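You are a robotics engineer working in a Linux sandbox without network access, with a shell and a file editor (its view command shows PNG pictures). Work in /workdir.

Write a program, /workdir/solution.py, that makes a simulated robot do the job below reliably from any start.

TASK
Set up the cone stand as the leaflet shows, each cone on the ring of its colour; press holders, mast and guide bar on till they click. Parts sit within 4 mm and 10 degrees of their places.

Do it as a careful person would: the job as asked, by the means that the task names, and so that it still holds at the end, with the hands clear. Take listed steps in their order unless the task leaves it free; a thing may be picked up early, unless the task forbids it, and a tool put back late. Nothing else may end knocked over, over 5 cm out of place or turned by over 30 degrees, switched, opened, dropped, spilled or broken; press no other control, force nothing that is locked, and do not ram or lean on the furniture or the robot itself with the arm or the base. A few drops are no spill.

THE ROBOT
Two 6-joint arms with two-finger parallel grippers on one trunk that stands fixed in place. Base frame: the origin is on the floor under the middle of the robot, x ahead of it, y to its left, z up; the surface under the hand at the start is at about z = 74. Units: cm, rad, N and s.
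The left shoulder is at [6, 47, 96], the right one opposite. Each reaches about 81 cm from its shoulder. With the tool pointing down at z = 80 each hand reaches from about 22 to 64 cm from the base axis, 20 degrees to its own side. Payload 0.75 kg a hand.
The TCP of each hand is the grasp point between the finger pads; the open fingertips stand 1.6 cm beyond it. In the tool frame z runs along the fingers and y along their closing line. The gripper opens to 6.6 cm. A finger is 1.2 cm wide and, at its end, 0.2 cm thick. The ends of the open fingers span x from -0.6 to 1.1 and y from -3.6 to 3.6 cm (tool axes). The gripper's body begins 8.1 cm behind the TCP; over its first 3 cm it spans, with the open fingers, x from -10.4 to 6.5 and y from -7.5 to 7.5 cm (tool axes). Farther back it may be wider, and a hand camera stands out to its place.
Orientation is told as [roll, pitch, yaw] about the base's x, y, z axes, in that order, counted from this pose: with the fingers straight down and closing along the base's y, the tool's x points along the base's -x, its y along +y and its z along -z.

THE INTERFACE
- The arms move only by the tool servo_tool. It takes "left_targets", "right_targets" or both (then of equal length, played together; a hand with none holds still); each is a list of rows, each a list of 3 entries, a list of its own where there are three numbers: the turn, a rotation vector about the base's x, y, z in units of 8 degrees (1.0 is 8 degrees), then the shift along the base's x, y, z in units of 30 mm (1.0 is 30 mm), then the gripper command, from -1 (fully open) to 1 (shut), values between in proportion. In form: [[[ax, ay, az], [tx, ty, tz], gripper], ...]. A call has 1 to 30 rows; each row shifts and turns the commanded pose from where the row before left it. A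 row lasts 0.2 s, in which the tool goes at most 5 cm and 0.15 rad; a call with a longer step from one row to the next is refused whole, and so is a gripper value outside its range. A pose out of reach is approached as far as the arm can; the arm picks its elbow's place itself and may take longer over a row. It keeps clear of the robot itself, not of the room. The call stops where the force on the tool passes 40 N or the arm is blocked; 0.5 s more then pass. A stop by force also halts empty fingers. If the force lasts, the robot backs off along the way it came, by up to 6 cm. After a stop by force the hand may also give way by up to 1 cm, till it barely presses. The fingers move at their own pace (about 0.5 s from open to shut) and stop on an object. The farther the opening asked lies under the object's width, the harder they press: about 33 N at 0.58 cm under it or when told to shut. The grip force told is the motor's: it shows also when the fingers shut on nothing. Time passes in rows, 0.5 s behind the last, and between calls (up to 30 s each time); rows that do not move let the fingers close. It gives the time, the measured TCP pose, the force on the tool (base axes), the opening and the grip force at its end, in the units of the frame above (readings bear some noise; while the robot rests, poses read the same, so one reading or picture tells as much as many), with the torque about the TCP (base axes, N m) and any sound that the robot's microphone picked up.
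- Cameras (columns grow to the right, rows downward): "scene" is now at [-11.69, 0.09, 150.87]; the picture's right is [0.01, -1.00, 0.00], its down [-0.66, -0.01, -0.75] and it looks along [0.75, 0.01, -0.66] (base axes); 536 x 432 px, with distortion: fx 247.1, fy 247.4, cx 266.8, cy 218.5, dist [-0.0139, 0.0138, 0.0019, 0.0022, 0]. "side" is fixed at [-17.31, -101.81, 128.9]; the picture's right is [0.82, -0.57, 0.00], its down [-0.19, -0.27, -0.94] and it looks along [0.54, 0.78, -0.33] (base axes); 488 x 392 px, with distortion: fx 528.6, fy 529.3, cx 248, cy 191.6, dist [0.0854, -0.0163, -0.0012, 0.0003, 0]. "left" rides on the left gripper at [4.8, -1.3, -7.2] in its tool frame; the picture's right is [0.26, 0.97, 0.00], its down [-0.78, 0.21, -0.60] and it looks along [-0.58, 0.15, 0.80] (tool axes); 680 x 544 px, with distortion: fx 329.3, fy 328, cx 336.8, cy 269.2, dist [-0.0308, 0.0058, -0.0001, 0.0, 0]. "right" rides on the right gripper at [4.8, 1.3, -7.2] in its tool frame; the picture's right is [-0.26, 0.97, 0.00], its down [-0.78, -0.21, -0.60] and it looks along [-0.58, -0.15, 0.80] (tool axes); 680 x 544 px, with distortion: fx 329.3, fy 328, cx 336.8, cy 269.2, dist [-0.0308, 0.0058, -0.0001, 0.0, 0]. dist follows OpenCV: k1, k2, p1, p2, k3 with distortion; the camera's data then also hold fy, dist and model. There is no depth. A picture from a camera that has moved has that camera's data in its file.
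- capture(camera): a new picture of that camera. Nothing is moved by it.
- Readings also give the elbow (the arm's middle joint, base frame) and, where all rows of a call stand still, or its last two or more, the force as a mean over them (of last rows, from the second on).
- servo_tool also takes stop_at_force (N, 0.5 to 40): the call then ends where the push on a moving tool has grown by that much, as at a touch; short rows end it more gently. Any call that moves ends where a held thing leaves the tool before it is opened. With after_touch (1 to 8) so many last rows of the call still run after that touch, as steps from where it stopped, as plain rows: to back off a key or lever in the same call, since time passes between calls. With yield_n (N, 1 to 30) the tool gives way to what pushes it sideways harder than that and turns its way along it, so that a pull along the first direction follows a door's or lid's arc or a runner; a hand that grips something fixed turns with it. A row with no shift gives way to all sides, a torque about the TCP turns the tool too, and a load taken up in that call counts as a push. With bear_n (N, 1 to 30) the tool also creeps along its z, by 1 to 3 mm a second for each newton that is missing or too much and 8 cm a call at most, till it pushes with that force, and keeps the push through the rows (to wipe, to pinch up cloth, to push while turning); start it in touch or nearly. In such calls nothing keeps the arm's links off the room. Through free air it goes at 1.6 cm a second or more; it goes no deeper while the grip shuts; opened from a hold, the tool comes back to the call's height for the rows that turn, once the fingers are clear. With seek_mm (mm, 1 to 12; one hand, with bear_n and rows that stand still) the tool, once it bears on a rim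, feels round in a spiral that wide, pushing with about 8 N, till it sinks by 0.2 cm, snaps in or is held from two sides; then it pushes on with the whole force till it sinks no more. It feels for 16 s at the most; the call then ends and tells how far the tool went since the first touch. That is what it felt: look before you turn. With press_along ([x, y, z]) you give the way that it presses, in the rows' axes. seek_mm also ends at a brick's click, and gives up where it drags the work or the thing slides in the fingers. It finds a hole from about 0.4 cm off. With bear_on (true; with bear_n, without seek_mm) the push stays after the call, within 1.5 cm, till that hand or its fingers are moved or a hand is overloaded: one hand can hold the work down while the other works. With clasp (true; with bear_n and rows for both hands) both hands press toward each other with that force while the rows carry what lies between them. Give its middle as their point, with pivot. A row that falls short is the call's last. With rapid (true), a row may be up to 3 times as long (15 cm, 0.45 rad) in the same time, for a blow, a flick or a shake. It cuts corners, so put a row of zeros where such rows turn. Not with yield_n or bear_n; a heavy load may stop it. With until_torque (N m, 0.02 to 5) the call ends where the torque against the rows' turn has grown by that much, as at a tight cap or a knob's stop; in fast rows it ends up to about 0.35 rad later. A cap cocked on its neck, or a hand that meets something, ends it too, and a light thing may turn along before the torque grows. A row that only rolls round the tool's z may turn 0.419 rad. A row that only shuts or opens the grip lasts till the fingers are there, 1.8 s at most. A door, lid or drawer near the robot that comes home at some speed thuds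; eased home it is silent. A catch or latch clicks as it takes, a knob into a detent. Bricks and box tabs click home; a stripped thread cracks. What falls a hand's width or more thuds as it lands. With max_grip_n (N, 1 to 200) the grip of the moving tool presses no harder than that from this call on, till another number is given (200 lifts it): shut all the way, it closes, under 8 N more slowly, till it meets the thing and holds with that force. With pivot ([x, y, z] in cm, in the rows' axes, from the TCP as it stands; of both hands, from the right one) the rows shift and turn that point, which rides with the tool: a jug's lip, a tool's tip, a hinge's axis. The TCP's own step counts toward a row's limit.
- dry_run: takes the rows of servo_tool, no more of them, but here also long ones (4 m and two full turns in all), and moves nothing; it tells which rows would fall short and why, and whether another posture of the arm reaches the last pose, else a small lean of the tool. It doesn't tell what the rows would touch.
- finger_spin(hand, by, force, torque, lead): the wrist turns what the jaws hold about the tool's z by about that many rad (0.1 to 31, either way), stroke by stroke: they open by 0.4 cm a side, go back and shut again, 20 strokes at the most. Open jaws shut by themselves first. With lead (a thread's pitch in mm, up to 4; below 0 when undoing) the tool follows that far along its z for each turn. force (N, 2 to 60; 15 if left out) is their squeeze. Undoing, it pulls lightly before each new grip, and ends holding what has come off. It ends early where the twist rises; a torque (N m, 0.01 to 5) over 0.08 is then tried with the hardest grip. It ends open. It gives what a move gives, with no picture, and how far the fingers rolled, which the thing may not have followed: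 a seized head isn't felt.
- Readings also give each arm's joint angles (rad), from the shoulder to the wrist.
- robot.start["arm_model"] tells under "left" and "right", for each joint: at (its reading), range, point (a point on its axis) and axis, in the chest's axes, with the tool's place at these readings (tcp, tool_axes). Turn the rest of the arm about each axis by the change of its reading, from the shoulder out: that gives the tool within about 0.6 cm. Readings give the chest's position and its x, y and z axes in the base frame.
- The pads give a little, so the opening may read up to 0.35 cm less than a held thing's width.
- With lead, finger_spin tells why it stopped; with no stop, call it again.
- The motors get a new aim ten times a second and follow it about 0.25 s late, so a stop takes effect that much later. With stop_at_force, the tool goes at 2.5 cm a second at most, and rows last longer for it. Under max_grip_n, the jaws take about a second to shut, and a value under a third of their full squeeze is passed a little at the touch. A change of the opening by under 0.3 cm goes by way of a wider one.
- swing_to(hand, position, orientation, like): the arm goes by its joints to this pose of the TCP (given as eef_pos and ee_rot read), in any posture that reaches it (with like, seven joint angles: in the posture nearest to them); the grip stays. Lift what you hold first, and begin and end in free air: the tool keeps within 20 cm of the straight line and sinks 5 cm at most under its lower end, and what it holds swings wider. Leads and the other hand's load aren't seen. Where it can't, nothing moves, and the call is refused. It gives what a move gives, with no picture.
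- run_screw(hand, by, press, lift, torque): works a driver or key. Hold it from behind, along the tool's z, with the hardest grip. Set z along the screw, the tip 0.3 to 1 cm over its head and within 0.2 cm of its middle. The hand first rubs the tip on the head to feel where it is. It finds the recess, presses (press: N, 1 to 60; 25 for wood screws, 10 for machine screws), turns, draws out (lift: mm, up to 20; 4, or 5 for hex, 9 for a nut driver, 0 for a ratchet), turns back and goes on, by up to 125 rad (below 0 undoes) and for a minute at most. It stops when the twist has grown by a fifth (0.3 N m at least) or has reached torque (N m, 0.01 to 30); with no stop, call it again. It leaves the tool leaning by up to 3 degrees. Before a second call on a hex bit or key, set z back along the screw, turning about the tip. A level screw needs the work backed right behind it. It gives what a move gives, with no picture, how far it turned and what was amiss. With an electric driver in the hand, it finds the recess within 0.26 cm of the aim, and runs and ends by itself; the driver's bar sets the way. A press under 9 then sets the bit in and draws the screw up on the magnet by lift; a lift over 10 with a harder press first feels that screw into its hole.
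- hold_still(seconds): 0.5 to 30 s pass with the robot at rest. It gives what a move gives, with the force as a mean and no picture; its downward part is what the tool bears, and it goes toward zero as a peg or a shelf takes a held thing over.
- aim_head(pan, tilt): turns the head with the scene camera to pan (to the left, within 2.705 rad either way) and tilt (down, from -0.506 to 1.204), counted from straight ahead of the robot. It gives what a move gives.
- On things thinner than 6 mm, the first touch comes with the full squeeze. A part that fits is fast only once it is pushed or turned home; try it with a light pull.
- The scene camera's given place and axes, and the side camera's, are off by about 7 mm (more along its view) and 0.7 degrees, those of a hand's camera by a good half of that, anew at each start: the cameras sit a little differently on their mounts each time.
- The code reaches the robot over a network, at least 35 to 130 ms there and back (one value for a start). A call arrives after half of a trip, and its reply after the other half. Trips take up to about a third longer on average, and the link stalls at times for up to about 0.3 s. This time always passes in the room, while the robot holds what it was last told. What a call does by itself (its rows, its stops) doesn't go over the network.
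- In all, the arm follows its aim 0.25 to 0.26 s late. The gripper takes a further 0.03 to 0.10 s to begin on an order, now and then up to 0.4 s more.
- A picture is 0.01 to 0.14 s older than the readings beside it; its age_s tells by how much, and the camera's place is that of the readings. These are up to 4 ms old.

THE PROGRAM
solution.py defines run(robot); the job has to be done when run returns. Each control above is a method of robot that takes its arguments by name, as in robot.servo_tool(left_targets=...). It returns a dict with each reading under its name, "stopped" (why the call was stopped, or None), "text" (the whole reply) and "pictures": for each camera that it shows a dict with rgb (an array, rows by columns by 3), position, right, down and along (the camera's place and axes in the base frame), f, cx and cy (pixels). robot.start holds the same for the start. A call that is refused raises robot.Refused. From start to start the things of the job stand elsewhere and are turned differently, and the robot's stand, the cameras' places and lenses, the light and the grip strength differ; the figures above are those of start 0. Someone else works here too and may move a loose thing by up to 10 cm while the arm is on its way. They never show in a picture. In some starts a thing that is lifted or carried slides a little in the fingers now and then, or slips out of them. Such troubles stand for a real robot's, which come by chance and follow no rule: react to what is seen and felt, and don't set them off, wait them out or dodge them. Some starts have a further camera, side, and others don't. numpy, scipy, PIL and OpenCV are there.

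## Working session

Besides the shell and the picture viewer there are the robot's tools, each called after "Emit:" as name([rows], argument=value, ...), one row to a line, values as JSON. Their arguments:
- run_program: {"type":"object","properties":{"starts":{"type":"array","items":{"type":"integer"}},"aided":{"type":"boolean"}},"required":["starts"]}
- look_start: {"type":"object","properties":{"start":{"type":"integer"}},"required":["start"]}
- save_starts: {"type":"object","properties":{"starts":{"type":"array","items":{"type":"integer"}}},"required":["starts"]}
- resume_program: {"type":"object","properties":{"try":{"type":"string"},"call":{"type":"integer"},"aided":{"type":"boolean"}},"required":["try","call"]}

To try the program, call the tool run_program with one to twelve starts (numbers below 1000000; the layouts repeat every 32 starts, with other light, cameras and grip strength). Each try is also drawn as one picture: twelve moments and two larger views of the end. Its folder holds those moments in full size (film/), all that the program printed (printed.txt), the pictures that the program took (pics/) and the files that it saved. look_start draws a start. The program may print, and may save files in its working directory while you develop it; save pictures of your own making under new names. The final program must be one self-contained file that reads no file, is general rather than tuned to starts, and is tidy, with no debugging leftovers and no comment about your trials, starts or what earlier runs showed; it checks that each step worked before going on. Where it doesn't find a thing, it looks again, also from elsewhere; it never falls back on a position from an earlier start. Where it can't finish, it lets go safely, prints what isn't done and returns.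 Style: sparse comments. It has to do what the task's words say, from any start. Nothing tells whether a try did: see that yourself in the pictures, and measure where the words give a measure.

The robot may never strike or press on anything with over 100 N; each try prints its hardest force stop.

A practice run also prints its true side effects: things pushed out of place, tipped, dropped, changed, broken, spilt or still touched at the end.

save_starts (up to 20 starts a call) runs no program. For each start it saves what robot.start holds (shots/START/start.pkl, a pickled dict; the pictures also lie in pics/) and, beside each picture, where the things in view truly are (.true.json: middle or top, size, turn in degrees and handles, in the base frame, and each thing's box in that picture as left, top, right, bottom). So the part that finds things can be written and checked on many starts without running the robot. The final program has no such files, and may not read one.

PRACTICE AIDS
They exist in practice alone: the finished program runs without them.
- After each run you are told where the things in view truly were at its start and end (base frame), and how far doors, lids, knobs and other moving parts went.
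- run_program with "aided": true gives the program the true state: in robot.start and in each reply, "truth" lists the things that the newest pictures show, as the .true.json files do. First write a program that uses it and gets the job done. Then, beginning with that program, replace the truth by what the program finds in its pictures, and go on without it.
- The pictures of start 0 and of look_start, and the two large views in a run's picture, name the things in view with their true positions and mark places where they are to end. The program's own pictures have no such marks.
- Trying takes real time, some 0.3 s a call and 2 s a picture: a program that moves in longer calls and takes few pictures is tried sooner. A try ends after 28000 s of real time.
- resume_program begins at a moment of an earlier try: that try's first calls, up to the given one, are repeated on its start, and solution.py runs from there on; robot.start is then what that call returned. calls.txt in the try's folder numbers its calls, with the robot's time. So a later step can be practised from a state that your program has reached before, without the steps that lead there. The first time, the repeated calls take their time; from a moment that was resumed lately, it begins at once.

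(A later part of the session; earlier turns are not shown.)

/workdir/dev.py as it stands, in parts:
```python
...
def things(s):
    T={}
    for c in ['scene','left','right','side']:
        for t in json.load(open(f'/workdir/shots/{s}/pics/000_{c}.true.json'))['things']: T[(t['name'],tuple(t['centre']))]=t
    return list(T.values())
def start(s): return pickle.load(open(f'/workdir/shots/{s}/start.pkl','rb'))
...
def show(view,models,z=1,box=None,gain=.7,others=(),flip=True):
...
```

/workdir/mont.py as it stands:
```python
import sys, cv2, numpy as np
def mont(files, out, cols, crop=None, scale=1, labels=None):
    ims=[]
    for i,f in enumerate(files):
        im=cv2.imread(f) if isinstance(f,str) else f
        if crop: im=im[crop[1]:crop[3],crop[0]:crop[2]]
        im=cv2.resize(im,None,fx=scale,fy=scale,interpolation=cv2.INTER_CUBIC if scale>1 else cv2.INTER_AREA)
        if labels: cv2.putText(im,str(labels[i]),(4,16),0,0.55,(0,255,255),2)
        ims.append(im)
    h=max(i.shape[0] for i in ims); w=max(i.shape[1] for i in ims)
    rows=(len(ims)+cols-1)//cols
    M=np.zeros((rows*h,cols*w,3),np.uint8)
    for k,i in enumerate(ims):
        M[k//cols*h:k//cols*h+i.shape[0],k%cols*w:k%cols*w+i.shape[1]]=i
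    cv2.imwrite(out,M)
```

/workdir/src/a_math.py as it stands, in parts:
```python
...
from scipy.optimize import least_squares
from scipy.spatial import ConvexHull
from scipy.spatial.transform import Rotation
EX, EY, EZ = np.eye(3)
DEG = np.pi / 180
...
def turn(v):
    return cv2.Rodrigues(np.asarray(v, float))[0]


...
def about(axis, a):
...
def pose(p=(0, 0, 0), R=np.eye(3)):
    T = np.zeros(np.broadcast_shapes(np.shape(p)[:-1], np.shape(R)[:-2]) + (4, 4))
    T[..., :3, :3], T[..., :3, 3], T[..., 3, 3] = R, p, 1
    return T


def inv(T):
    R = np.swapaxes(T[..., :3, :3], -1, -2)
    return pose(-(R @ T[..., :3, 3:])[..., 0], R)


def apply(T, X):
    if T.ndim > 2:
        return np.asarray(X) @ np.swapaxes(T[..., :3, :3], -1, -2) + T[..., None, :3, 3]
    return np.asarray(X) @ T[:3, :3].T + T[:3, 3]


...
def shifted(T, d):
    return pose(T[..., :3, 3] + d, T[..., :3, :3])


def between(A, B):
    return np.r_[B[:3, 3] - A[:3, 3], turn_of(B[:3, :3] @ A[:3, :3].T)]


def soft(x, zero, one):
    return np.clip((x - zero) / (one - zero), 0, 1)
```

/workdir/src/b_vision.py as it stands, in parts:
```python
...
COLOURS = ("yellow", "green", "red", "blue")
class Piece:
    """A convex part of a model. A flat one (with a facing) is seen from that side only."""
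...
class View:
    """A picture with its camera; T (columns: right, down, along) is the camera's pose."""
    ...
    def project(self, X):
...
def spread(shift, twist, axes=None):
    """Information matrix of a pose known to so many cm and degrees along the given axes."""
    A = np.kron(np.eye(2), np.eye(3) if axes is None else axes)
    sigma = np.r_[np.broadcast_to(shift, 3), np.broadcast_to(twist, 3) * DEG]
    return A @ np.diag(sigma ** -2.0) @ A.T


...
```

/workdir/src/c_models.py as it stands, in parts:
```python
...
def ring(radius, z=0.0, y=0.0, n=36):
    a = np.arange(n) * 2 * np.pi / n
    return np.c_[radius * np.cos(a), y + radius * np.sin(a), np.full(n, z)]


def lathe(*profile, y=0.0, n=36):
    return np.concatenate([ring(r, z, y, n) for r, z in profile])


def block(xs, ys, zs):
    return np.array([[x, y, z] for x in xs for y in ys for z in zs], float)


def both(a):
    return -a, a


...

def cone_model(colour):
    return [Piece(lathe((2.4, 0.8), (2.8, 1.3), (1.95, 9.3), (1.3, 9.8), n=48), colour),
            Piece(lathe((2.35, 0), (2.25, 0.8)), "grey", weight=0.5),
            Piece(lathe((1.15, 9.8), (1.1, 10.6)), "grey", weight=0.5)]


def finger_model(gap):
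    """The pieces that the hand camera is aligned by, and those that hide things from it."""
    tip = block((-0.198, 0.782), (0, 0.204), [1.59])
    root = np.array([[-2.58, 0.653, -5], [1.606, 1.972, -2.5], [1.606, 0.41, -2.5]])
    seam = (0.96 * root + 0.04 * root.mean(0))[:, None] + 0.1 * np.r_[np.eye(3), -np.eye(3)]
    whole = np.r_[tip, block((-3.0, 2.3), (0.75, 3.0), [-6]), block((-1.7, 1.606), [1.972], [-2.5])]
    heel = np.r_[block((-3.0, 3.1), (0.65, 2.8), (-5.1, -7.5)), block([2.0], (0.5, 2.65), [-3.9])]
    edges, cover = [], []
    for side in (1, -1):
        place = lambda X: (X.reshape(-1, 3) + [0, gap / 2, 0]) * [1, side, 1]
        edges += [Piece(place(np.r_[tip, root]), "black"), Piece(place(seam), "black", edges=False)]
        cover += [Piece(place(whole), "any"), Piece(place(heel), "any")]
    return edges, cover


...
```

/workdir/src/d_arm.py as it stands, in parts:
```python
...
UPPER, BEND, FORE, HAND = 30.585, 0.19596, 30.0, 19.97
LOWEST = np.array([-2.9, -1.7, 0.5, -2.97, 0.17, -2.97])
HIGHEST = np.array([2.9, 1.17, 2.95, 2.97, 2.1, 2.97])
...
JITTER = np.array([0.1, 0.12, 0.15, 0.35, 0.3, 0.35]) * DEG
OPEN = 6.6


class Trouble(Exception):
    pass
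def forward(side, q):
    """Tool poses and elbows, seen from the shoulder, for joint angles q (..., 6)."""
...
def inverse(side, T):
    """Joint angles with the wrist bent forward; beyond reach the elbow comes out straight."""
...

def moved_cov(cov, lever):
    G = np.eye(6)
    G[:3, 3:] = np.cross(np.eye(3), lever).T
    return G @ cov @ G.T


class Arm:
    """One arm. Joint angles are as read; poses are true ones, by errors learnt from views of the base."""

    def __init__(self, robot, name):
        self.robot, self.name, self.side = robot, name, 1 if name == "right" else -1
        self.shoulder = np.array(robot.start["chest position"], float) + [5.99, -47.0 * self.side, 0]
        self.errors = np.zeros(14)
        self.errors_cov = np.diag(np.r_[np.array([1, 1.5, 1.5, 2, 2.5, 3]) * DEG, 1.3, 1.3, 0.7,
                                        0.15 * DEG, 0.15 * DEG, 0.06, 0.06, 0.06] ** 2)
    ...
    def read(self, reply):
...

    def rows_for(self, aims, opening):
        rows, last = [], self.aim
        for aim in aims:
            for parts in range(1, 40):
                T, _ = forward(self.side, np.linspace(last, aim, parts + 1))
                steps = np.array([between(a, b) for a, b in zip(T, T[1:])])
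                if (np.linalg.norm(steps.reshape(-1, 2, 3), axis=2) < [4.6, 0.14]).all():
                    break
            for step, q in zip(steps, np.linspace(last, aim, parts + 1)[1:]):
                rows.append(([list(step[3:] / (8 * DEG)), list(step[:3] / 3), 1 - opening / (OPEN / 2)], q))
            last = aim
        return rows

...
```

View /workdir/v/a.png

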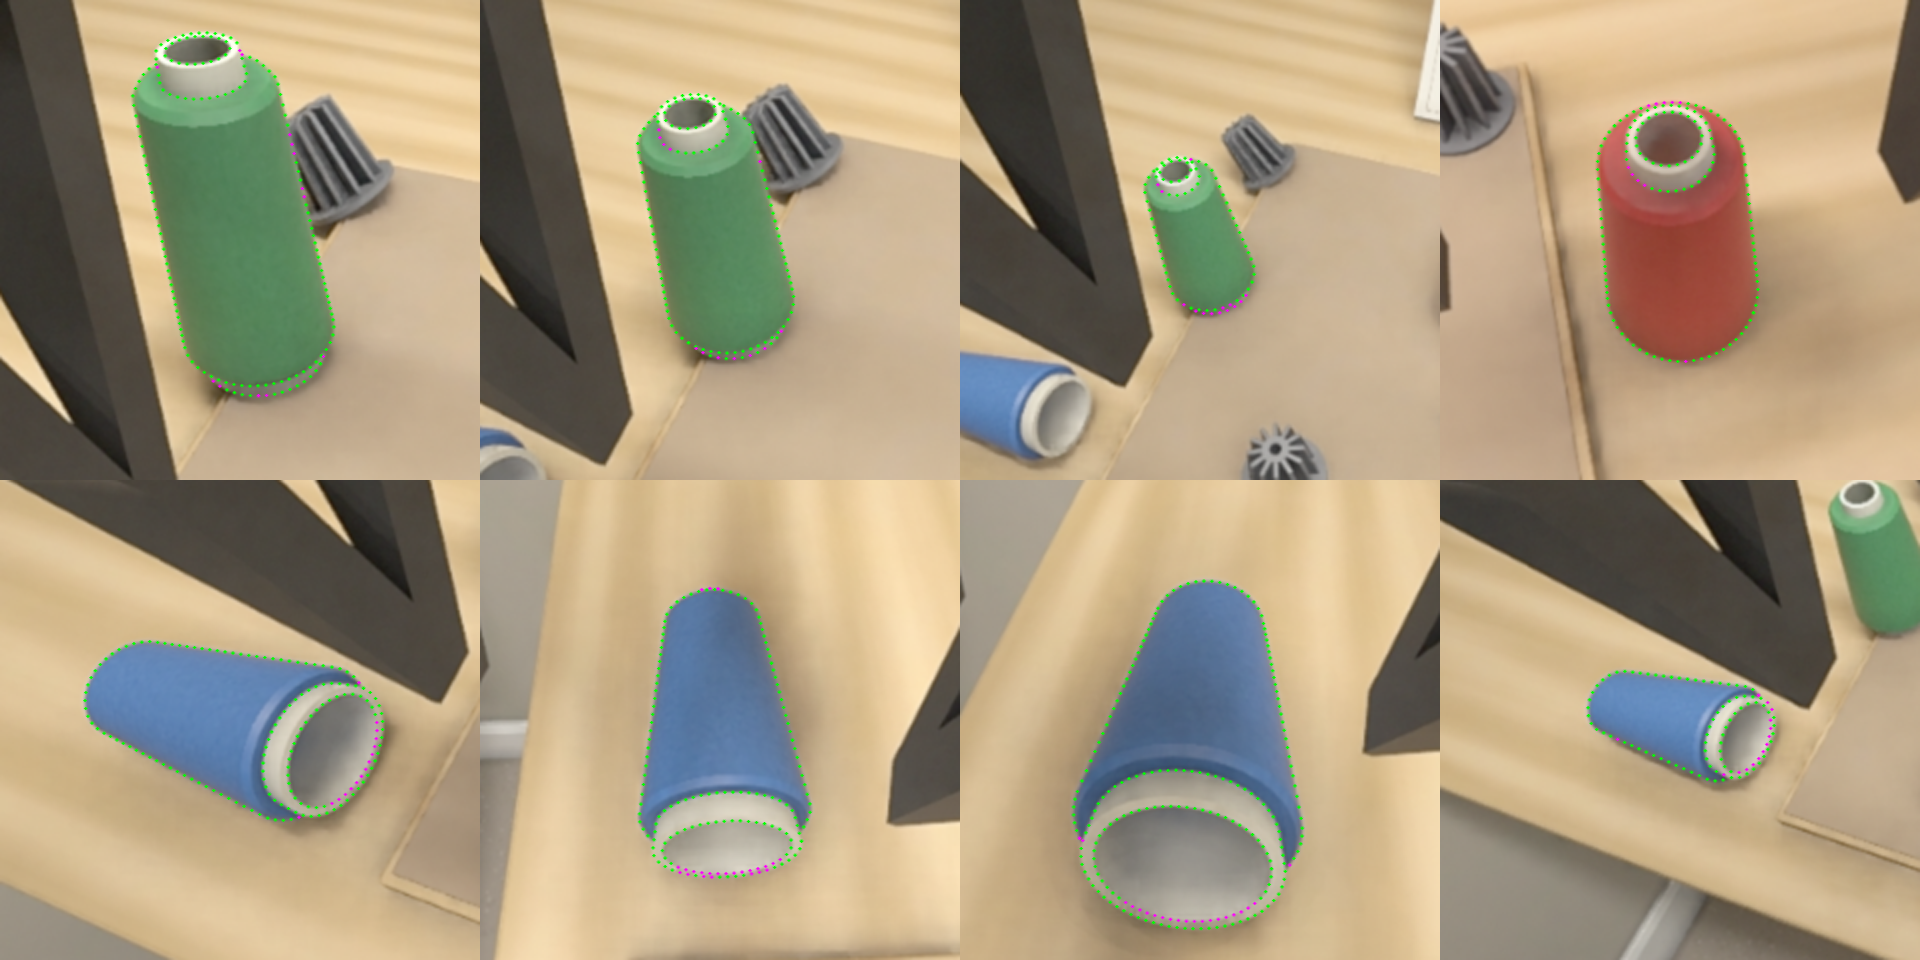

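```bash
cd /workdir; python3 - <<'E'
s=open('src/c_models.py').read()
i=s.index('def cone_model'); j=s.index('def finger_model')
s=s[:i]+'''def cone_model(colour):
    return [Piece(lathe((2.63, 0.81), (2.79, 1.1), (1.94, 9.6), (1.68, 9.9), n=48), colour),
            Piece(lathe((2.345, 0), (2.255, 0.81)), "grey", weight=0.7),
            Piece(lathe((1.14, 9.9), (1.05, 10.6)), "grey", weight=0.7),
            Piece(ring(0.83, 10.6), "darker", facing=EZ),
            Piece(ring(2.045), "darker", facing=-EZ, weight=0.5)]


'''+s[j:]
open('src/c_models.py','w').write(s)
E
cat > t10.py <<'E'
from dev import *
names=set()
for s in range(32):
    for t in things(s): names.add(t['name'])
print(names)
for s in (0,1,10,14):
    print([t for t in things(s) if 'leaf' in t['name'] or 'instr' in t['name']])
ims=[]
for s in (1,10,14,28):
    st=start(s); v=View(st['pictures']['scene']); im=show(v,[],1.8,None,.7,flip=False)
    for x in range(10,100,10):
        for y in range(-70,71,10):
            u=v.project(np.array([x,y,74.])); cv2.circle(im,tuple(((u+.5)*1.8).astype(int)),2,(0,0,255) if x in(20,70) or y==0 else (255,0,0),-1)
    ims.append(im)
mont(ims,'v/a.png',2,labels=[1,10,14,28])
E
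python3 t10.py
```

```text
{'cone holder', 'overlock cone', 'cone stand leaflet', 'stand mast', 'guide bar', 'cone stand board', 'stand base'}
[]
[{'name': 'cone stand leaflet', 'centre': [65.8, -2.5, 87.3], 'size': [42.0, 19.3, 26.5], 'yaw': -91.0, 'tilt': 0, 'foot_top_z': [74.0, 100.5], 'box': [351, 135, 503, 341]}]
[]
[]
```

View /workdir/v/a.png

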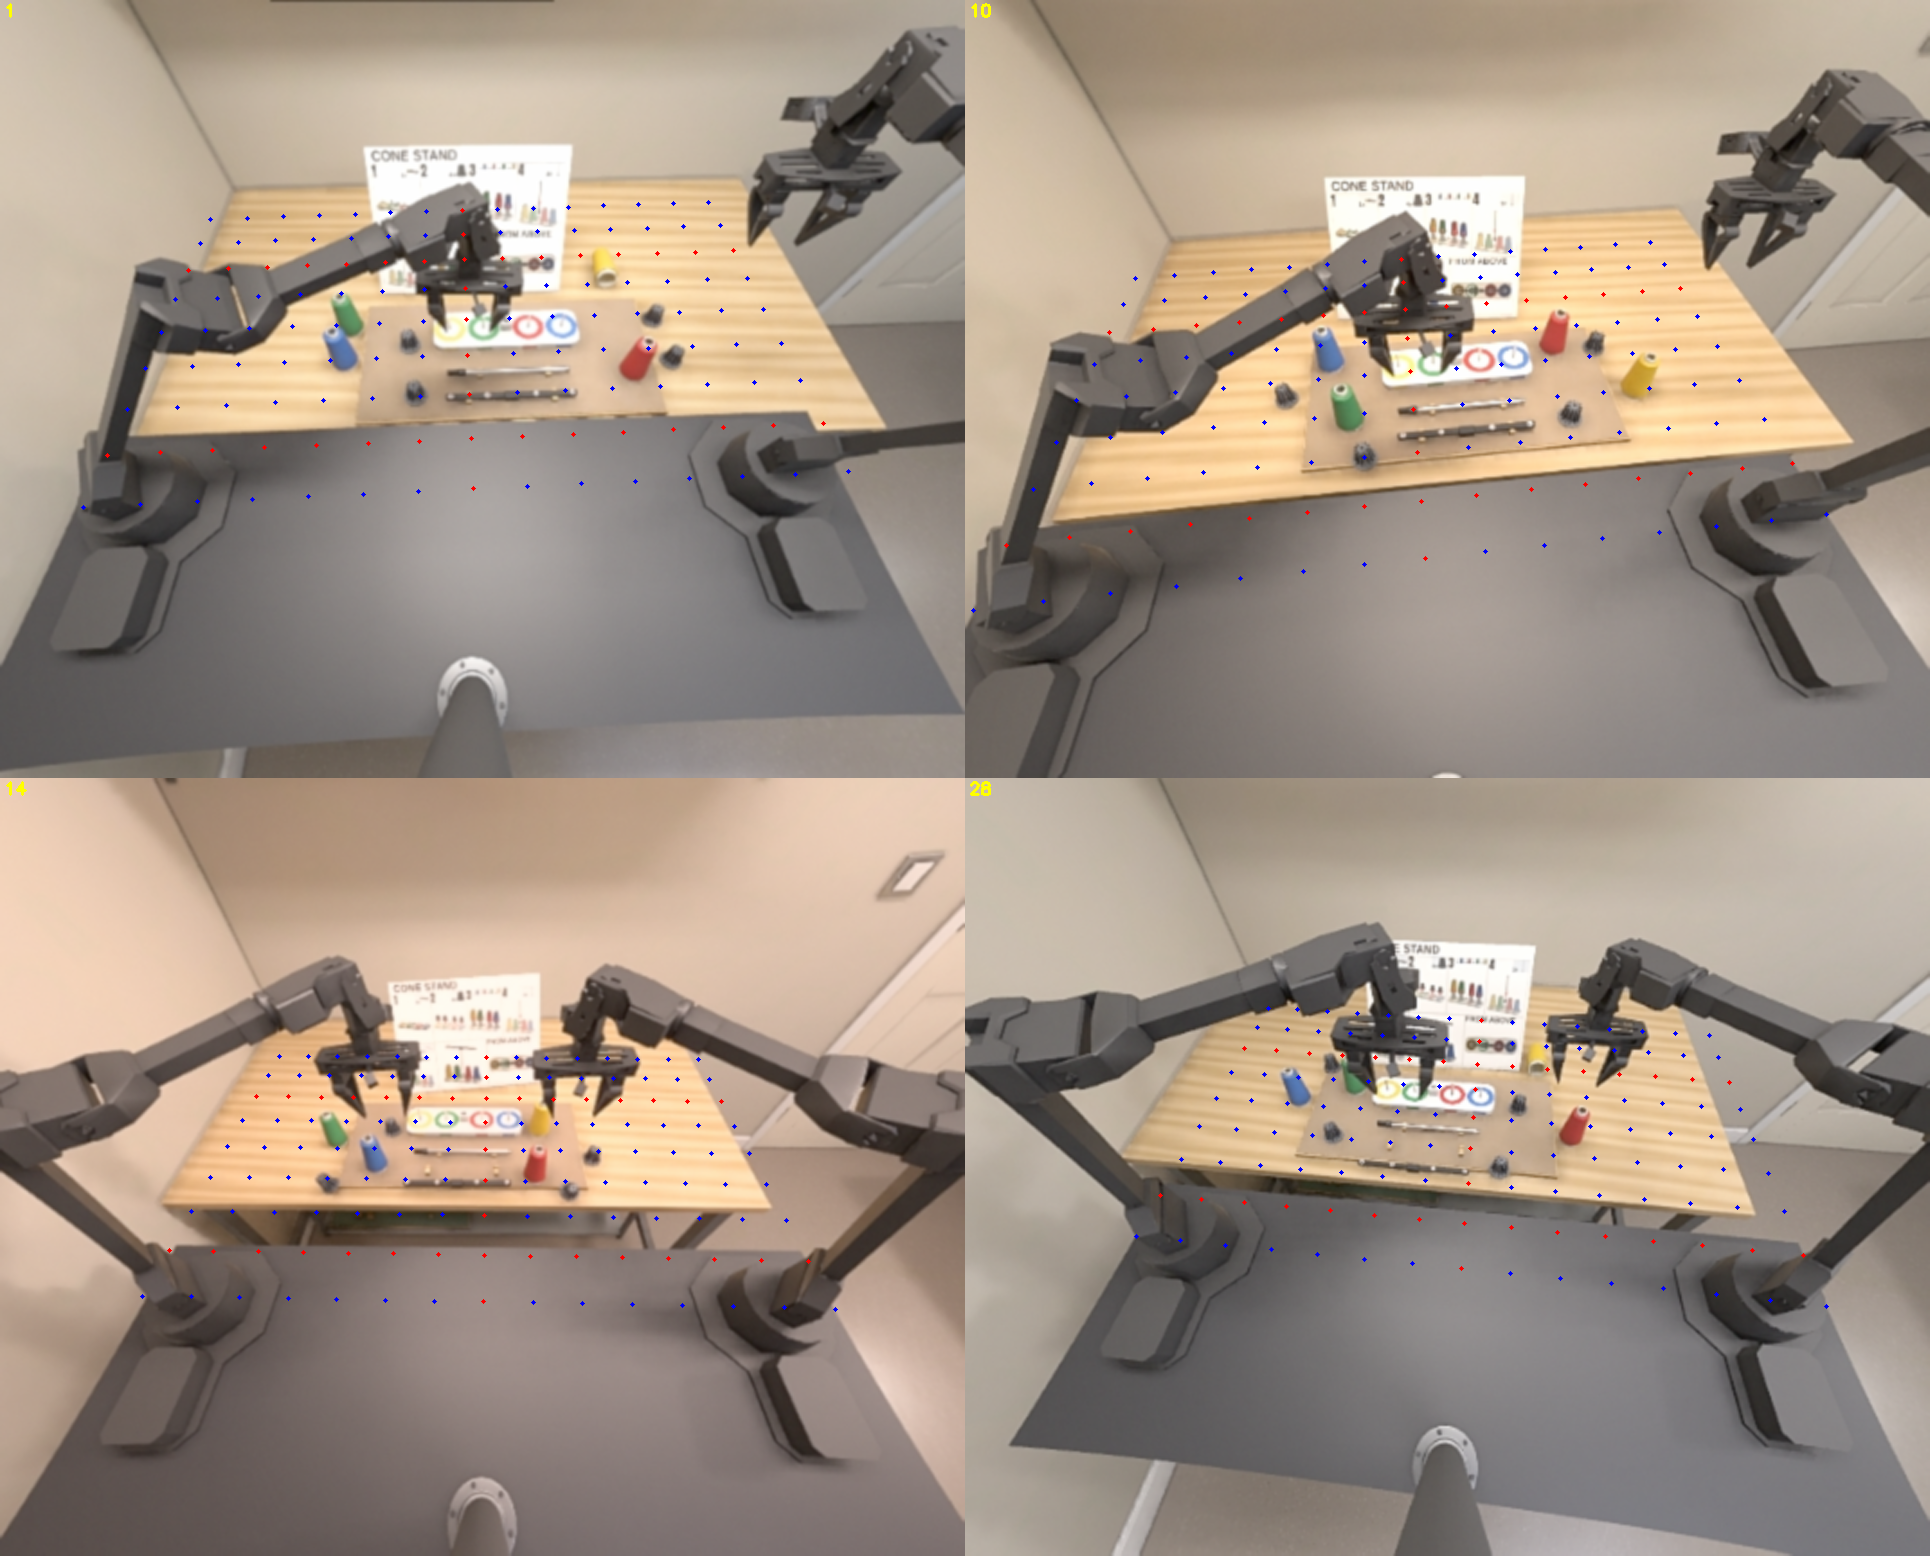

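```bash
cd /workdir; cp -r src src_old1
python3 - <<'E'
s=open('src/c_models.py').read()
i=s.index('PIN_Y = '); j=s.index('def finger_model')
new='''class Solid:
    """A box, or with a taper a frustum round z, that the arms keep clear of."""

    def __init__(self, xs, ys, zs, taper=None):
        low, high = np.array([xs, ys, zs], float).T
        self.middle, self.half, self.taper = (low + high) / 2, np.abs(high - low) / 2, taper

    def distance(self, P):
        P = P - self.middle
        d = np.abs(P) - self.half
        if self.taper is not None:
            d = np.stack([np.hypot(P[..., 0], P[..., 1]) - self.half[0] - self.taper * P[..., 2], d[..., 2]], -1)
        return np.sqrt((np.maximum(d, 0) ** 2).sum(-1)) + np.minimum(d.max(-1), 0)


def frustum(r0, r1, z0, z1, y=0.0):
    r = (r0 + r1) / 2
    return Solid(both(r), (y - r, y + r), (z0, z1), (r1 - r0) / (z1 - z0))


def balls(points, radius):
    return np.c_[points, np.full(len(points), radius)]


def rounded(x, y, r, zs):
    corners = block(both(x - r), both(y - r), zs)
    return (corners[:, None] + ring(r, n=12)).reshape(-1, 3)


PIN_Y = dict(zip(COLOURS, (12.0, 4.8, -4.8, -12.0)))
TABLE_Z, BOARD_Z, BASE_Z = 74.0, 75.3, 77.5
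PIN_HEIGHT, SOCKET_HEIGHT = 3.8, 2.3
MAST_LENGTH, FOOT_LENGTH, TIP_LENGTH = 25.2, 2.2, 1.0

# The base's frame lies on its top face, with y along the row and the colour tabs toward -x.
BASE = [Piece(block(both(1.0), both(1.2), (0, SOCKET_HEIGHT)), "any", edges=False),
        Piece(block(both(0.425), both(0.625), [SOCKET_HEIGHT]), "darker", facing=EZ)]
BASE_SOLIDS = [Solid(both(4.6), both(15.5), (BOARD_Z - BASE_Z, 0)), Solid(both(1.0), both(1.2), (0, SOCKET_HEIGHT))]
for colour, y in PIN_Y.items():
    BASE += [Piece(ring(3.386, 0, y, 64), colour, "white", EZ),
             Piece(ring(2.092, 0, y, 48), "white", colour, EZ),
             Piece(block([-4.6], (y - 1.6, y + 1.6), (-0.63, -1.42)), "darker", facing=-EX, weight=0.5),
             Piece(lathe((0.3, 0), (0.3, PIN_HEIGHT), y=y, n=8), "any", edges=False)]
    BASE_SOLIDS.append(frustum(0.3, 0.3, 0, PIN_HEIGHT, y))

# The board with the rests of the mast and the bar; its frame lies in the middle of its top face.
BOARD_SOLIDS = [Solid(both(15), both(31), (TABLE_Z - BOARD_Z, 0))]
BOARD_SOLIDS += [Solid((x - 1.15, x + 1.15), (y - 0.5, y + 0.5), (0, 1.4))
                 for x, y in ((-5, 6.3), (-5, -8), (-10.8, 8.6), (-10.8, -8.6))]

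HOLDER = [Piece(lathe((2.4, 0), (2.4, 0.28), n=48), "dark"),
          Piece(lathe((1.925, 0.28), (1.465, 4.05), (0.7, 4.2)), "dark", weight=0.4),
          Piece(ring(0.316, 4.2), "darker", facing=EZ)]

MAST = [Piece(block(both(0.4), both(0.6), (0, FOOT_LENGTH)), "dark"),
        Piece(lathe((0.8, FOOT_LENGTH), (0.8, 3.45), (0.6, 3.7)), "dark"),
        Piece(lathe((0.5, 3.7), (0.5, MAST_LENGTH - TIP_LENGTH)), "any", weight=0.5),
        Piece(block(both(0.25), both(0.375), (MAST_LENGTH - TIP_LENGTH, MAST_LENGTH)), "any", weight=0.5)]

# The bar's frame lies at the mouth of its socket, with y along it.
BAR = [Piece(rounded(0.8, 1.5, 0.3, (0, 1.6)), "dark"),
       Piece(rounded(0.6, 13, 0.3, (1.0, 1.6)), "dark")]
BAR += [Piece(ring(0.5, z, y, 24), "lighter", "dark", facing)
        for y in PIN_Y.values() for z, facing in ((1.7, EZ), (0.9, -EZ))]


def cone_model(colour):
    return [Piece(lathe((2.63, 0.81), (2.79, 1.1), (1.94, 9.6), (1.68, 9.9), n=48), colour),
            Piece(lathe((2.345, 0), (2.255, 0.81)), "grey", weight=0.7),
            Piece(lathe((1.14, 9.9), (1.05, 10.6)), "grey", weight=0.7),
            Piece(ring(0.83, 10.6), "darker", facing=EZ),
            Piece(ring(2.045), "darker", facing=-EZ, weight=0.5)]


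'''
s=s[:i]+new+s[j:]
open('src/c_models.py','w').write(s)
E
cat > src/c_parts.py <<'E'


# ---------------------------------------------------------------- parts and the ways to grip them

PINCH = np.array([0.29, 0, 0.7])


class Kind:
    """A kind of part. A grip is the tool's pose in the part's frame; turns are the part's symmetries."""

    def __init__(self, solids, shell, middle, turns, entry, pinches, clicks=True):
        self.solids, self.shell, self.middle = solids, shell, np.array(middle, float)
        self.turns = pose(R=about(2, np.arange(turns) * 2 * np.pi / turns))
        self.round, self.entry, self.clicks = turns > 2, entry, clicks
        points, ways, closings, widths, likings = (np.array(a * 2, float) for a in map(list, zip(*pinches)))
        closings[len(pinches):] *= -1
        R = np.stack([np.cross(closings, ways), closings, ways], -1)
        self.grips, self.widths, self.likings = pose(points - R @ PINCH, R), widths, likings


def round_pinch(height, slant, width, liking, heading=0):
    """A pinch on the axis; slant (degrees) is the fingers' angle from straight down it."""
    R = about(2, heading * DEG)
    return height * EZ, R @ about(1, -slant * DEG) @ -EZ, R @ EY, width, liking


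def bar_pinches():
    pinches = []
    for y, width, z in ((0, 1.6, 1.0), (2.6, 1.2, 1.3), (3.4, 1.2, 1.3), (6.4, 1.2, 1.3), (10.2, 1.2, 1.3)):
        for side in (1, -1) if y else (1,):
            for slant in range(-60, 61, 10):
                way, liking = about(0, slant * DEG) @ -EZ, -0.3 * y - abs(slant) / 200
                pinches += [([0, side * y, z], way, EX, width, liking),
                            ([0, side * y, z], -way, EX, width, liking - 1)]
                if y and slant % 20 == 0:
                    pinches.append(([0, side * y, z], about(2, slant * DEG) @ EX, EZ, 0.6, liking - 0.3))
    return pinches


HOLDER_KIND = Kind(
    [frustum(2.4, 2.4, 0, 0.28), frustum(1.93, 1.45, 0.28, 4.2)],
    balls(np.r_[ring(2, 0.3, n=10), ring(1.3, 2.2, n=6), ring(1.1, 3.8, n=6)], 0.45), [0, 0, 1.9], 24, PIN_HEIGHT,
    [round_pinch(2.2, slant, 3.4, -((slant - 33) / 35) ** 2) for slant in (0, 15, 25, 35, 42, 49, 56, 65, 90, 115, 140)])

CONE_KIND = Kind(
    [frustum(2.35, 2.35, 0, 0.8), frustum(2.82, 1.92, 0.8, 9.9), frustum(1.15, 1.05, 9.9, 10.6)],
    balls(np.concatenate([ring(2.2 - 0.1 * z, z, n=9) for z in (0.6, 3, 5.5, 8, 10)]), 0.65), [0, 0, 4.9], 24, 3.9,
    [round_pinch(z, slant, 5.8 - 0.2 * z, -((z - 6.3) / 3.5) ** 2 - ((slant - 50) / 70) ** 2)
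     for z in (3.5, 5, 6.5, 8.3) for slant in (0, 20, 35, 45, 55, 65, 75, 85, 100, 115, 130)], clicks=False)

MAST_KIND = Kind(
    [frustum(0.8, 0.8, 0, 3.7), frustum(0.5, 0.5, 3.7, MAST_LENGTH)],
    balls(np.linspace(0.5, MAST_LENGTH - 0.5, 20)[:, None] * EZ, 0.7), [0, 0, MAST_LENGTH / 2], 2, FOOT_LENGTH,
    [round_pinch(z, slant, 1.0, -((z - 11) / 8) ** 2 - ((slant - 65) / 60) ** 2, heading)
     for z in (9, 11.5, 14, 16.5, 19) for slant in (35, 45, 55, 65, 75, 90, 110) for heading in range(0, 180, 15)])

BAR_KIND = Kind(
    [Solid(both(0.8), both(1.5), (0, 1.6)), Solid(both(0.6), both(13), (0.9, 1.7))],
    np.r_[balls(np.linspace(-12.5, 12.5, 20)[:, None] * EY + 1.3 * EZ, 0.6), balls(block([0], both(0.8), [0.6]), 0.8)],
    [0, 0, 1.2], 2, TIP_LENGTH, bar_pinches())


class Part:
    """A thing to be fitted. Its pose is kept in the frame of what bears it: a hand, the base or the room."""

    def __init__(self, name, kind, pieces):
        self.name, self.kind, self.pieces = name, kind, pieces
        self.bearer = self.local = self.cov = None
        self.inspected = self.fitted = False

    @property
    def known(self):
        return self.local is not None

    @property
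    def T(self):
        return self.local if self.bearer is None else self.bearer.frame() @ self.local

    @property
    def middle(self):
        return apply(self.T, self.kind.middle)

    def put(self, T, bearer=None):
        self.bearer, self.local = bearer, T if bearer is None else inv(bearer.frame()) @ T

    def blur(self, shift, twist):
        """Adds doubt (cm, degrees) about the middle; cov is that of the origin, in the part's own axes."""
        more = moved_cov(np.linalg.inv(spread(shift, twist)), -self.kind.middle)
        self.cov = more if self.cov is None else self.cov + more
E
python3 - <<'E'
s=open('/workdir/src/d_arm.py').read()
i=s.index('def moved_cov'); j=s.index('    def rows_for')
moved=s[i:s.index('class Arm')]
a=open('/workdir/src/a_math.py').read()
a=a.replace('def soft(x',moved+'def soft(x'); open('/workdir/src/a_math.py','w').write(a)
new='''class Errors:
    """One Kalman filter for where the base stands and for what each arm's readings get wrong."""

    # Per arm: joint offsets, the shoulder's shift and lean, the tool's shift, and a rest that holds only nearby.
    ARM = np.r_[np.array([1, 1.5, 1.5, 2, 2.5, 3]) * DEG, 1.3, 1.3, 0.7, [0.15 * DEG] * 2, [0.06] * 3,
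                [0.07] * 3, [0.15 * DEG] * 3]
    DRIFT = np.r_[[0.03 * DEG] * 6, [0.02] * 3, [0] * 11]

    def __init__(self):
        self.x = np.zeros(43)
        self.cov = np.diag(np.r_[0, 0, 0, self.ARM, self.ARM] ** 2)

    def frame(self):
        return pose([self.x[0], self.x[1], BASE_Z], about(2, self.x[2]))

    def place_base(self, T, shift, twist):
        self.x[:3] = T[0, 3], T[1, 3], np.arctan2(T[1, 0], T[0, 0])
        self.doubt_base(shift, twist)

    def doubt_base(self, shift, twist):
        self.cov[:3, :3] += np.diag([shift, shift, twist * DEG]) ** 2

    def moved_far(self, arm):
        rest = arm.slots[14:]
        self.x[rest], self.cov[rest], self.cov[:, rest] = 0, 0, 0
        self.cov[rest, rest] = self.ARM[14:] ** 2
        self.cov[arm.slots, arm.slots] += self.DRIFT ** 2

    def slopes(self, arm, seen):
        """How far the base, at that pose in the tool frame, is from its place, and how that depends on the state."""
        miss, H = between(self.frame(), arm.tool() @ seen), np.zeros((6, len(self.x)))
        for i in np.r_[:3, arm.slots]:
            self.x[i] += 1e-4
            H[:, i] = (between(self.frame(), arm.tool() @ seen) - miss) * 1e4
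            self.x[i] -= 1e-4
        return miss, H

    def base_cov(self, arm):
        _, H = self.slopes(arm, inv(arm.tool()) @ self.frame())
        return H @ self.cov @ H.T

    def learn(self, arm, fit):
        seen, before = inv(arm.tool()) @ fit.T, self.x.copy()
        for _ in range(3):
            miss, H = self.slopes(arm, seen)
            miss = miss + H @ (before - self.x)
            weight = np.linalg.inv(H @ self.cov @ H.T + 2 * np.linalg.inv(fit.info))
            gain = self.cov @ H.T @ weight
            self.x = before - gain @ miss
        if miss @ weight @ miss > 80:
            self.x = before
            return False
        self.cov = self.cov - gain @ H @ self.cov
        return True


def hand_balls(side, gap):
    """Balls that fill the hand; the last column is the room that each wants beyond its radius."""
    finger = np.array([[x, y + gap / 2, z, r, room] for z, xs, y, r, room in (
        (1.35, (0.05, 0.55), 0.13, 0.27, 0), (0.7, (-0.15, 0.6), 0.33, 0.38, 0), (-0.1, (-0.35, 0.65), 0.55, 0.5, 0.05),
        (-1.2, (-0.6, 0.7), 0.85, 0.65, 0.1), (-2.5, (-0.9, 0.8), 1.2, 0.85, 0.2), (-4, (-1.3, 1.1), 1.55, 1.05, 0.3),
        (-6, (-1.8, 0, 1.9), 1.75, 1.3, 0.4)) for x in xs])
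    body = [[0, y, -8.9, 2.0, 0.5] for y in (-6, -3, 0, 3, 6)] + [[0, 0, z, 3.4, 0.7] for z in (-13, -17, -21)]
    cameras = [[5.4, 1.3 * side, -8.1, 1.7, 0.4], [3.3, 0, -9.5, 1.7, 0.4], [-8.2, 0, -11.2, 3, 0.4], [-5, 0, -11.5, 3, 0.4]]
    return np.r_[finger, finger * [1, -1, 1, 1, 1], cameras, body]


class Arm:
    """One arm. Joint angles are as read; poses are true ones, by errors learnt from views of the base."""

    def __init__(self, robot, name, errors):
        self.robot, self.name, self.side = robot, name, 1 if name == "right" else -1
        self.shoulder = np.array(robot.start["chest position"], float) + [5.99, -47.0 * self.side, 0]
        self.errors, self.slots = errors, np.arange(20) + (23 if self.side > 0 else 3)
        self.play = np.array([0.1, 0.85, 0.5, 0.25, 0.2, 0.2]) * DEG
        self.play_cov = np.tile(np.diag([DEG, 0.2 * DEG]) ** 2, (6, 1, 1))
        self.opening = OPEN
        self.heard = []
        self.read(robot.start)
        self.aim = self.q.copy()
        self.mount = self.other = self.load = None

    def read(self, reply):
        R = Rotation.from_euler("xyz", reply[self.name + "_ee_rot"]).as_matrix() @ np.diag([-1.0, 1, -1])
        self.told = pose(reply[self.name + "_eef_pos"], R)
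        coarse = np.delete(reply[self.name + "_joint angles"], 2)
        fine = inverse(self.side, shifted(self.told, -self.shoulder))
        self.q = coarse + np.clip((fine - coarse) / 2, -0.06 * DEG, 0.06 * DEG)
        self.gap = reply[self.name + "_finger_gap"]
        self.reply = reply

    def corrections(self):
        e = self.errors.x[self.slots]
        return e[:6], pose(self.shoulder + e[6:9], turn(np.r_[e[9:11], 0])), pose(e[11:14] + e[14:17], turn(e[17:]))

    def tool(self, q=None):
        offsets, foot, tip = self.corrections()
        return foot @ forward(self.side, (self.q if q is None else q) + offsets)[0] @ tip

    frame = tool

    def solve(self, T):
        offsets, foot, tip = self.corrections()
        return inverse(self.side, inv(foot) @ T @ inv(tip)) - offsets

    def ease(self, q):
        """How far (1 at most) joint angles are from a limit, a straight elbow and a straight wrist."""
        true = q + self.corrections()[0]
        room = np.minimum(np.minimum(q, true) - LOWEST, HIGHEST - q)
        return np.minimum(room.min(-1) / 0.35, 1)

    def balls(self, q, gap, grip=None, shell=None):
        """Centres (poses, balls, 3) and radii of the balls that fill the arm and what it carries."""
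        offsets, foot, _ = self.corrections()
        T, hand = self.tool(q), hand_balls(self.side, gap)
        points, radii = hand[:, :3], hand[:, 3] + hand[:, 4]
        if shell is not None:
            points, radii = np.r_[points, apply(inv(grip), shell[:, :3])], np.r_[radii, shell[:, 3]]
        elbow = apply(foot, forward(self.side, q + offsets)[1])
        wrist = T[:, :3, 3] - HAND * T[:, :3, 2]
        links = [elbow + k * (wrist - elbow) for k in np.linspace(0, 0.85, 6)] + [(elbow + foot[:3, 3]) / 2]
        return np.concatenate([apply(T, points), np.stack(links, 1)], 1), np.r_[radii, 6.5, 6.5, 5, 4.5, 4.5, 4.5, 5]

    def cover(self):
        """Pieces, in the tool frame, that may hide things from the other hand's camera."""
        return finger_model(self.gap)[1] + HAND_BODY

'''
s=s[:i]+new+s[j:]
s=s.replace("LOWEST = np.array([-2.9, -1.7, 0.5,","LOWEST = np.array([-2.9, -1.7, 0.45,")
s=s.replace('''OPEN = 6.6
''','''OPEN = 6.6
HAND_BODY = [Piece(block(*box), "any") for box in (
    (both(2.2), both(7.5), (-7.3, -10.2)), ((-10.4, 6.5), both(2.4), (-7.5, -13)), (both(3), both(3), (-10, -23)))]
''')
open('/workdir/src/d_arm.py','w').write(s)
E
cat > src/e_space.py <<'E'


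# ---------------------------------------------------------------- free space

FAR = 3.0


def distances(bodies, P, reach):
    """Distance from each point to the nearest body (solids, pose), where that is under reach."""
    flat, reach = P.reshape(-1, 3), np.broadcast_to(reach, P.shape[:-1]).ravel()
    out = reach.copy()
    low, high = flat.min(0) - reach.max(), flat.max(0) + reach.max()
    for solids, T in bodies:
        middles, halves = apply(T, [s.middle for s in solids]), np.array([s.half for s in solids]) @ np.abs(T[:3, :3]).T
        least, most = (middles - halves).min(0) - 0.5, (middles + halves).max(0) + 0.5
        if (least > high).any() or (most < low).any():
            continue
        near = np.flatnonzero(flat[:, 2] - reach < most[2])
        near = near[(np.maximum(least - flat[near], flat[near] - most).max(1) < reach[near])]
        if len(near):
            local = apply(inv(T), flat[near])
            out[near] = np.minimum(out[near], np.min([s.distance(local) for s in solids], 0))
    return out.reshape(P.shape[:-1])


def apart(A, radii, B, others):
    """Least gap between each set of balls in A (sets, balls, 3) and the balls B."""
    flat = A.reshape(-1, 3)
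    squares = (flat ** 2).sum(1)[:, None] - 2 * flat @ B.T + (B ** 2).sum(1)
    return ((np.sqrt(np.maximum(squares, 0)) - others).min(1).reshape(A.shape[:-1]) - radii).min(-1)


def stretch(a, b, step):
    return np.linspace(a, b, int(np.abs(b - a).max() / step) + 2)


class Room:
    """What stands where, and ways through it."""

    def __init__(self, errors):
        self.errors, self.parts, self.fixtures, self.board = errors, [], [], None
        self.random = np.random.default_rng(0)

    def furnish(self, board, leaflet):
        self.board = board
        self.fixtures = [([Solid(both(300), both(300), (0, TABLE_Z))], pose()),
                         ([Solid((-80, 18.5), both(70), (60, 83.5))], pose()),
                         ([frustum(11, 8, 83, 97, y) for y in both(47)], pose(6 * EX)),
                         ([Solid(both(200), (69, 200), (0, 200))], pose(board[1, 3] * EY)),
                         (BOARD_SOLIDS, board), leaflet]

    def bodies(self, without=()):
        parts = [(p.kind.solids, p.T) for p in self.parts if p.known and p not in without]
        return self.fixtures + [(BASE_SOLIDS, self.errors.frame())] + parts

    def ground(self, P):
        """Height of the table or the board under points."""
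        local = apply(inv(self.board), P)
        return np.where((np.abs(local[..., :2]) < BOARD_SOLIDS[0].half[:2]).all(-1), BOARD_Z, TABLE_Z)

    def clearance(self, arm, q, gap, bodies, grip=None, shell=None, other=None):
        """Room (cm, FAR at most) round the arm at each row of q; other is the other arm's balls."""
        P, radii = arm.balls(q, gap, grip, shell)
        room = (distances(bodies, P, radii + FAR) - radii).min(1)
        return room if other is None else np.minimum(room, apart(P, radii, *other))

    def standing(self, arm, q=None):
        P, radii = arm.balls((arm.q if q is None else q)[None], arm.gap)
        return P[0], radii

    def route(self, arm, goal, margin=2.0):
        """Joint waypoints to goal that keep the margin, except where the two ends have less."""
        load, bodies, other = arm.load, self.bodies([arm.load]), self.standing(arm.other)
        grip, shell = (inv(load.local), load.kind.shell) if load else (None, None)
        room = lambda q: self.clearance(arm, q, arm.gap, bodies, grip, shell, other)
        marks = lambda q: arm.balls(q, arm.gap, grip, shell)[0][:, ::6]
        ends = np.array([arm.q, goal])
        end_room, end_marks = room(ends), marks(ends)

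        def free(q):
            away = np.linalg.norm(marks(q)[:, None] - end_marks, axis=-1).min(-1)
            return (room(q) >= np.minimum((end_room - 0.3 + 0.2 * away).min(1), margin)) & (arm.ease(q) > -0.2)

        nodes, blocked, open_ways = ends, [], set()
        for width in (0, 0.15, 0.3, 0.5, 0.8):
            if width:
                share = self.random.uniform(-0.1, 1.1, (160, 1)).clip(0, 1)
                q = ends[0] + share * (ends[1] - ends[0]) + width * self.random.normal(size=(160, 6)) * [0.6, 1, 1, 1, 1, 1]
                q = q[arm.ease(q) > 0]
                nodes = np.r_[nodes, q[free(q)][:50]] if len(q) else nodes
            spots = np.c_[marks(nodes).reshape(len(nodes), -1) / 3, 6 * nodes]
            cost = np.linalg.norm(spots[:, None] - spots, axis=-1) + 3
            for _ in range(60):
                for a, b in blocked:
                    cost[a, b] = cost[b, a] = np.inf
                before = dijkstra(cost, indices=1, return_predecessors=True)[1]
                if before[0] < 0:
                    break
                chain = [0]
                while chain[-1] != 1:
                    chain.append(before[chain[-1]])
                for a, b in zip(chain, chain[1:]):
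                    if (a, b) not in open_ways and not free(stretch(nodes[a], nodes[b], 0.025)).all():
                        blocked.append((a, b))
                        break
                    open_ways.add((a, b))
                else:
                    return nodes[chain]
        return None
E
sed -i 's/^from scipy.spatial import ConvexHull/from scipy.sparse.csgraph import dijkstra\nfrom scipy.spatial import ConvexHull/' src/a_math.py
python3 -c "
from dev import *
for k in (HOLDER_KIND,CONE_KIND,MAST_KIND,BAR_KIND): print(k.grips.shape, np.linalg.det(k.grips[:,:3,:3]).min())
print(HOLDER_KIND.grips[3])"
```

```text
(22, 4, 4) 0.9999999999999999
(88, 4, 4) 0.9999999999999999
(840, 4, 4) 0.9999999999999997
(580, 4, 4) 0.9999999999999998
[[-0.82  0.    0.57 -0.16]
 [ 0.    1.    0.    0.  ]
 [-0.57  0.   -0.82  2.94]
 [ 0.    0.    0.    1.  ]]
```

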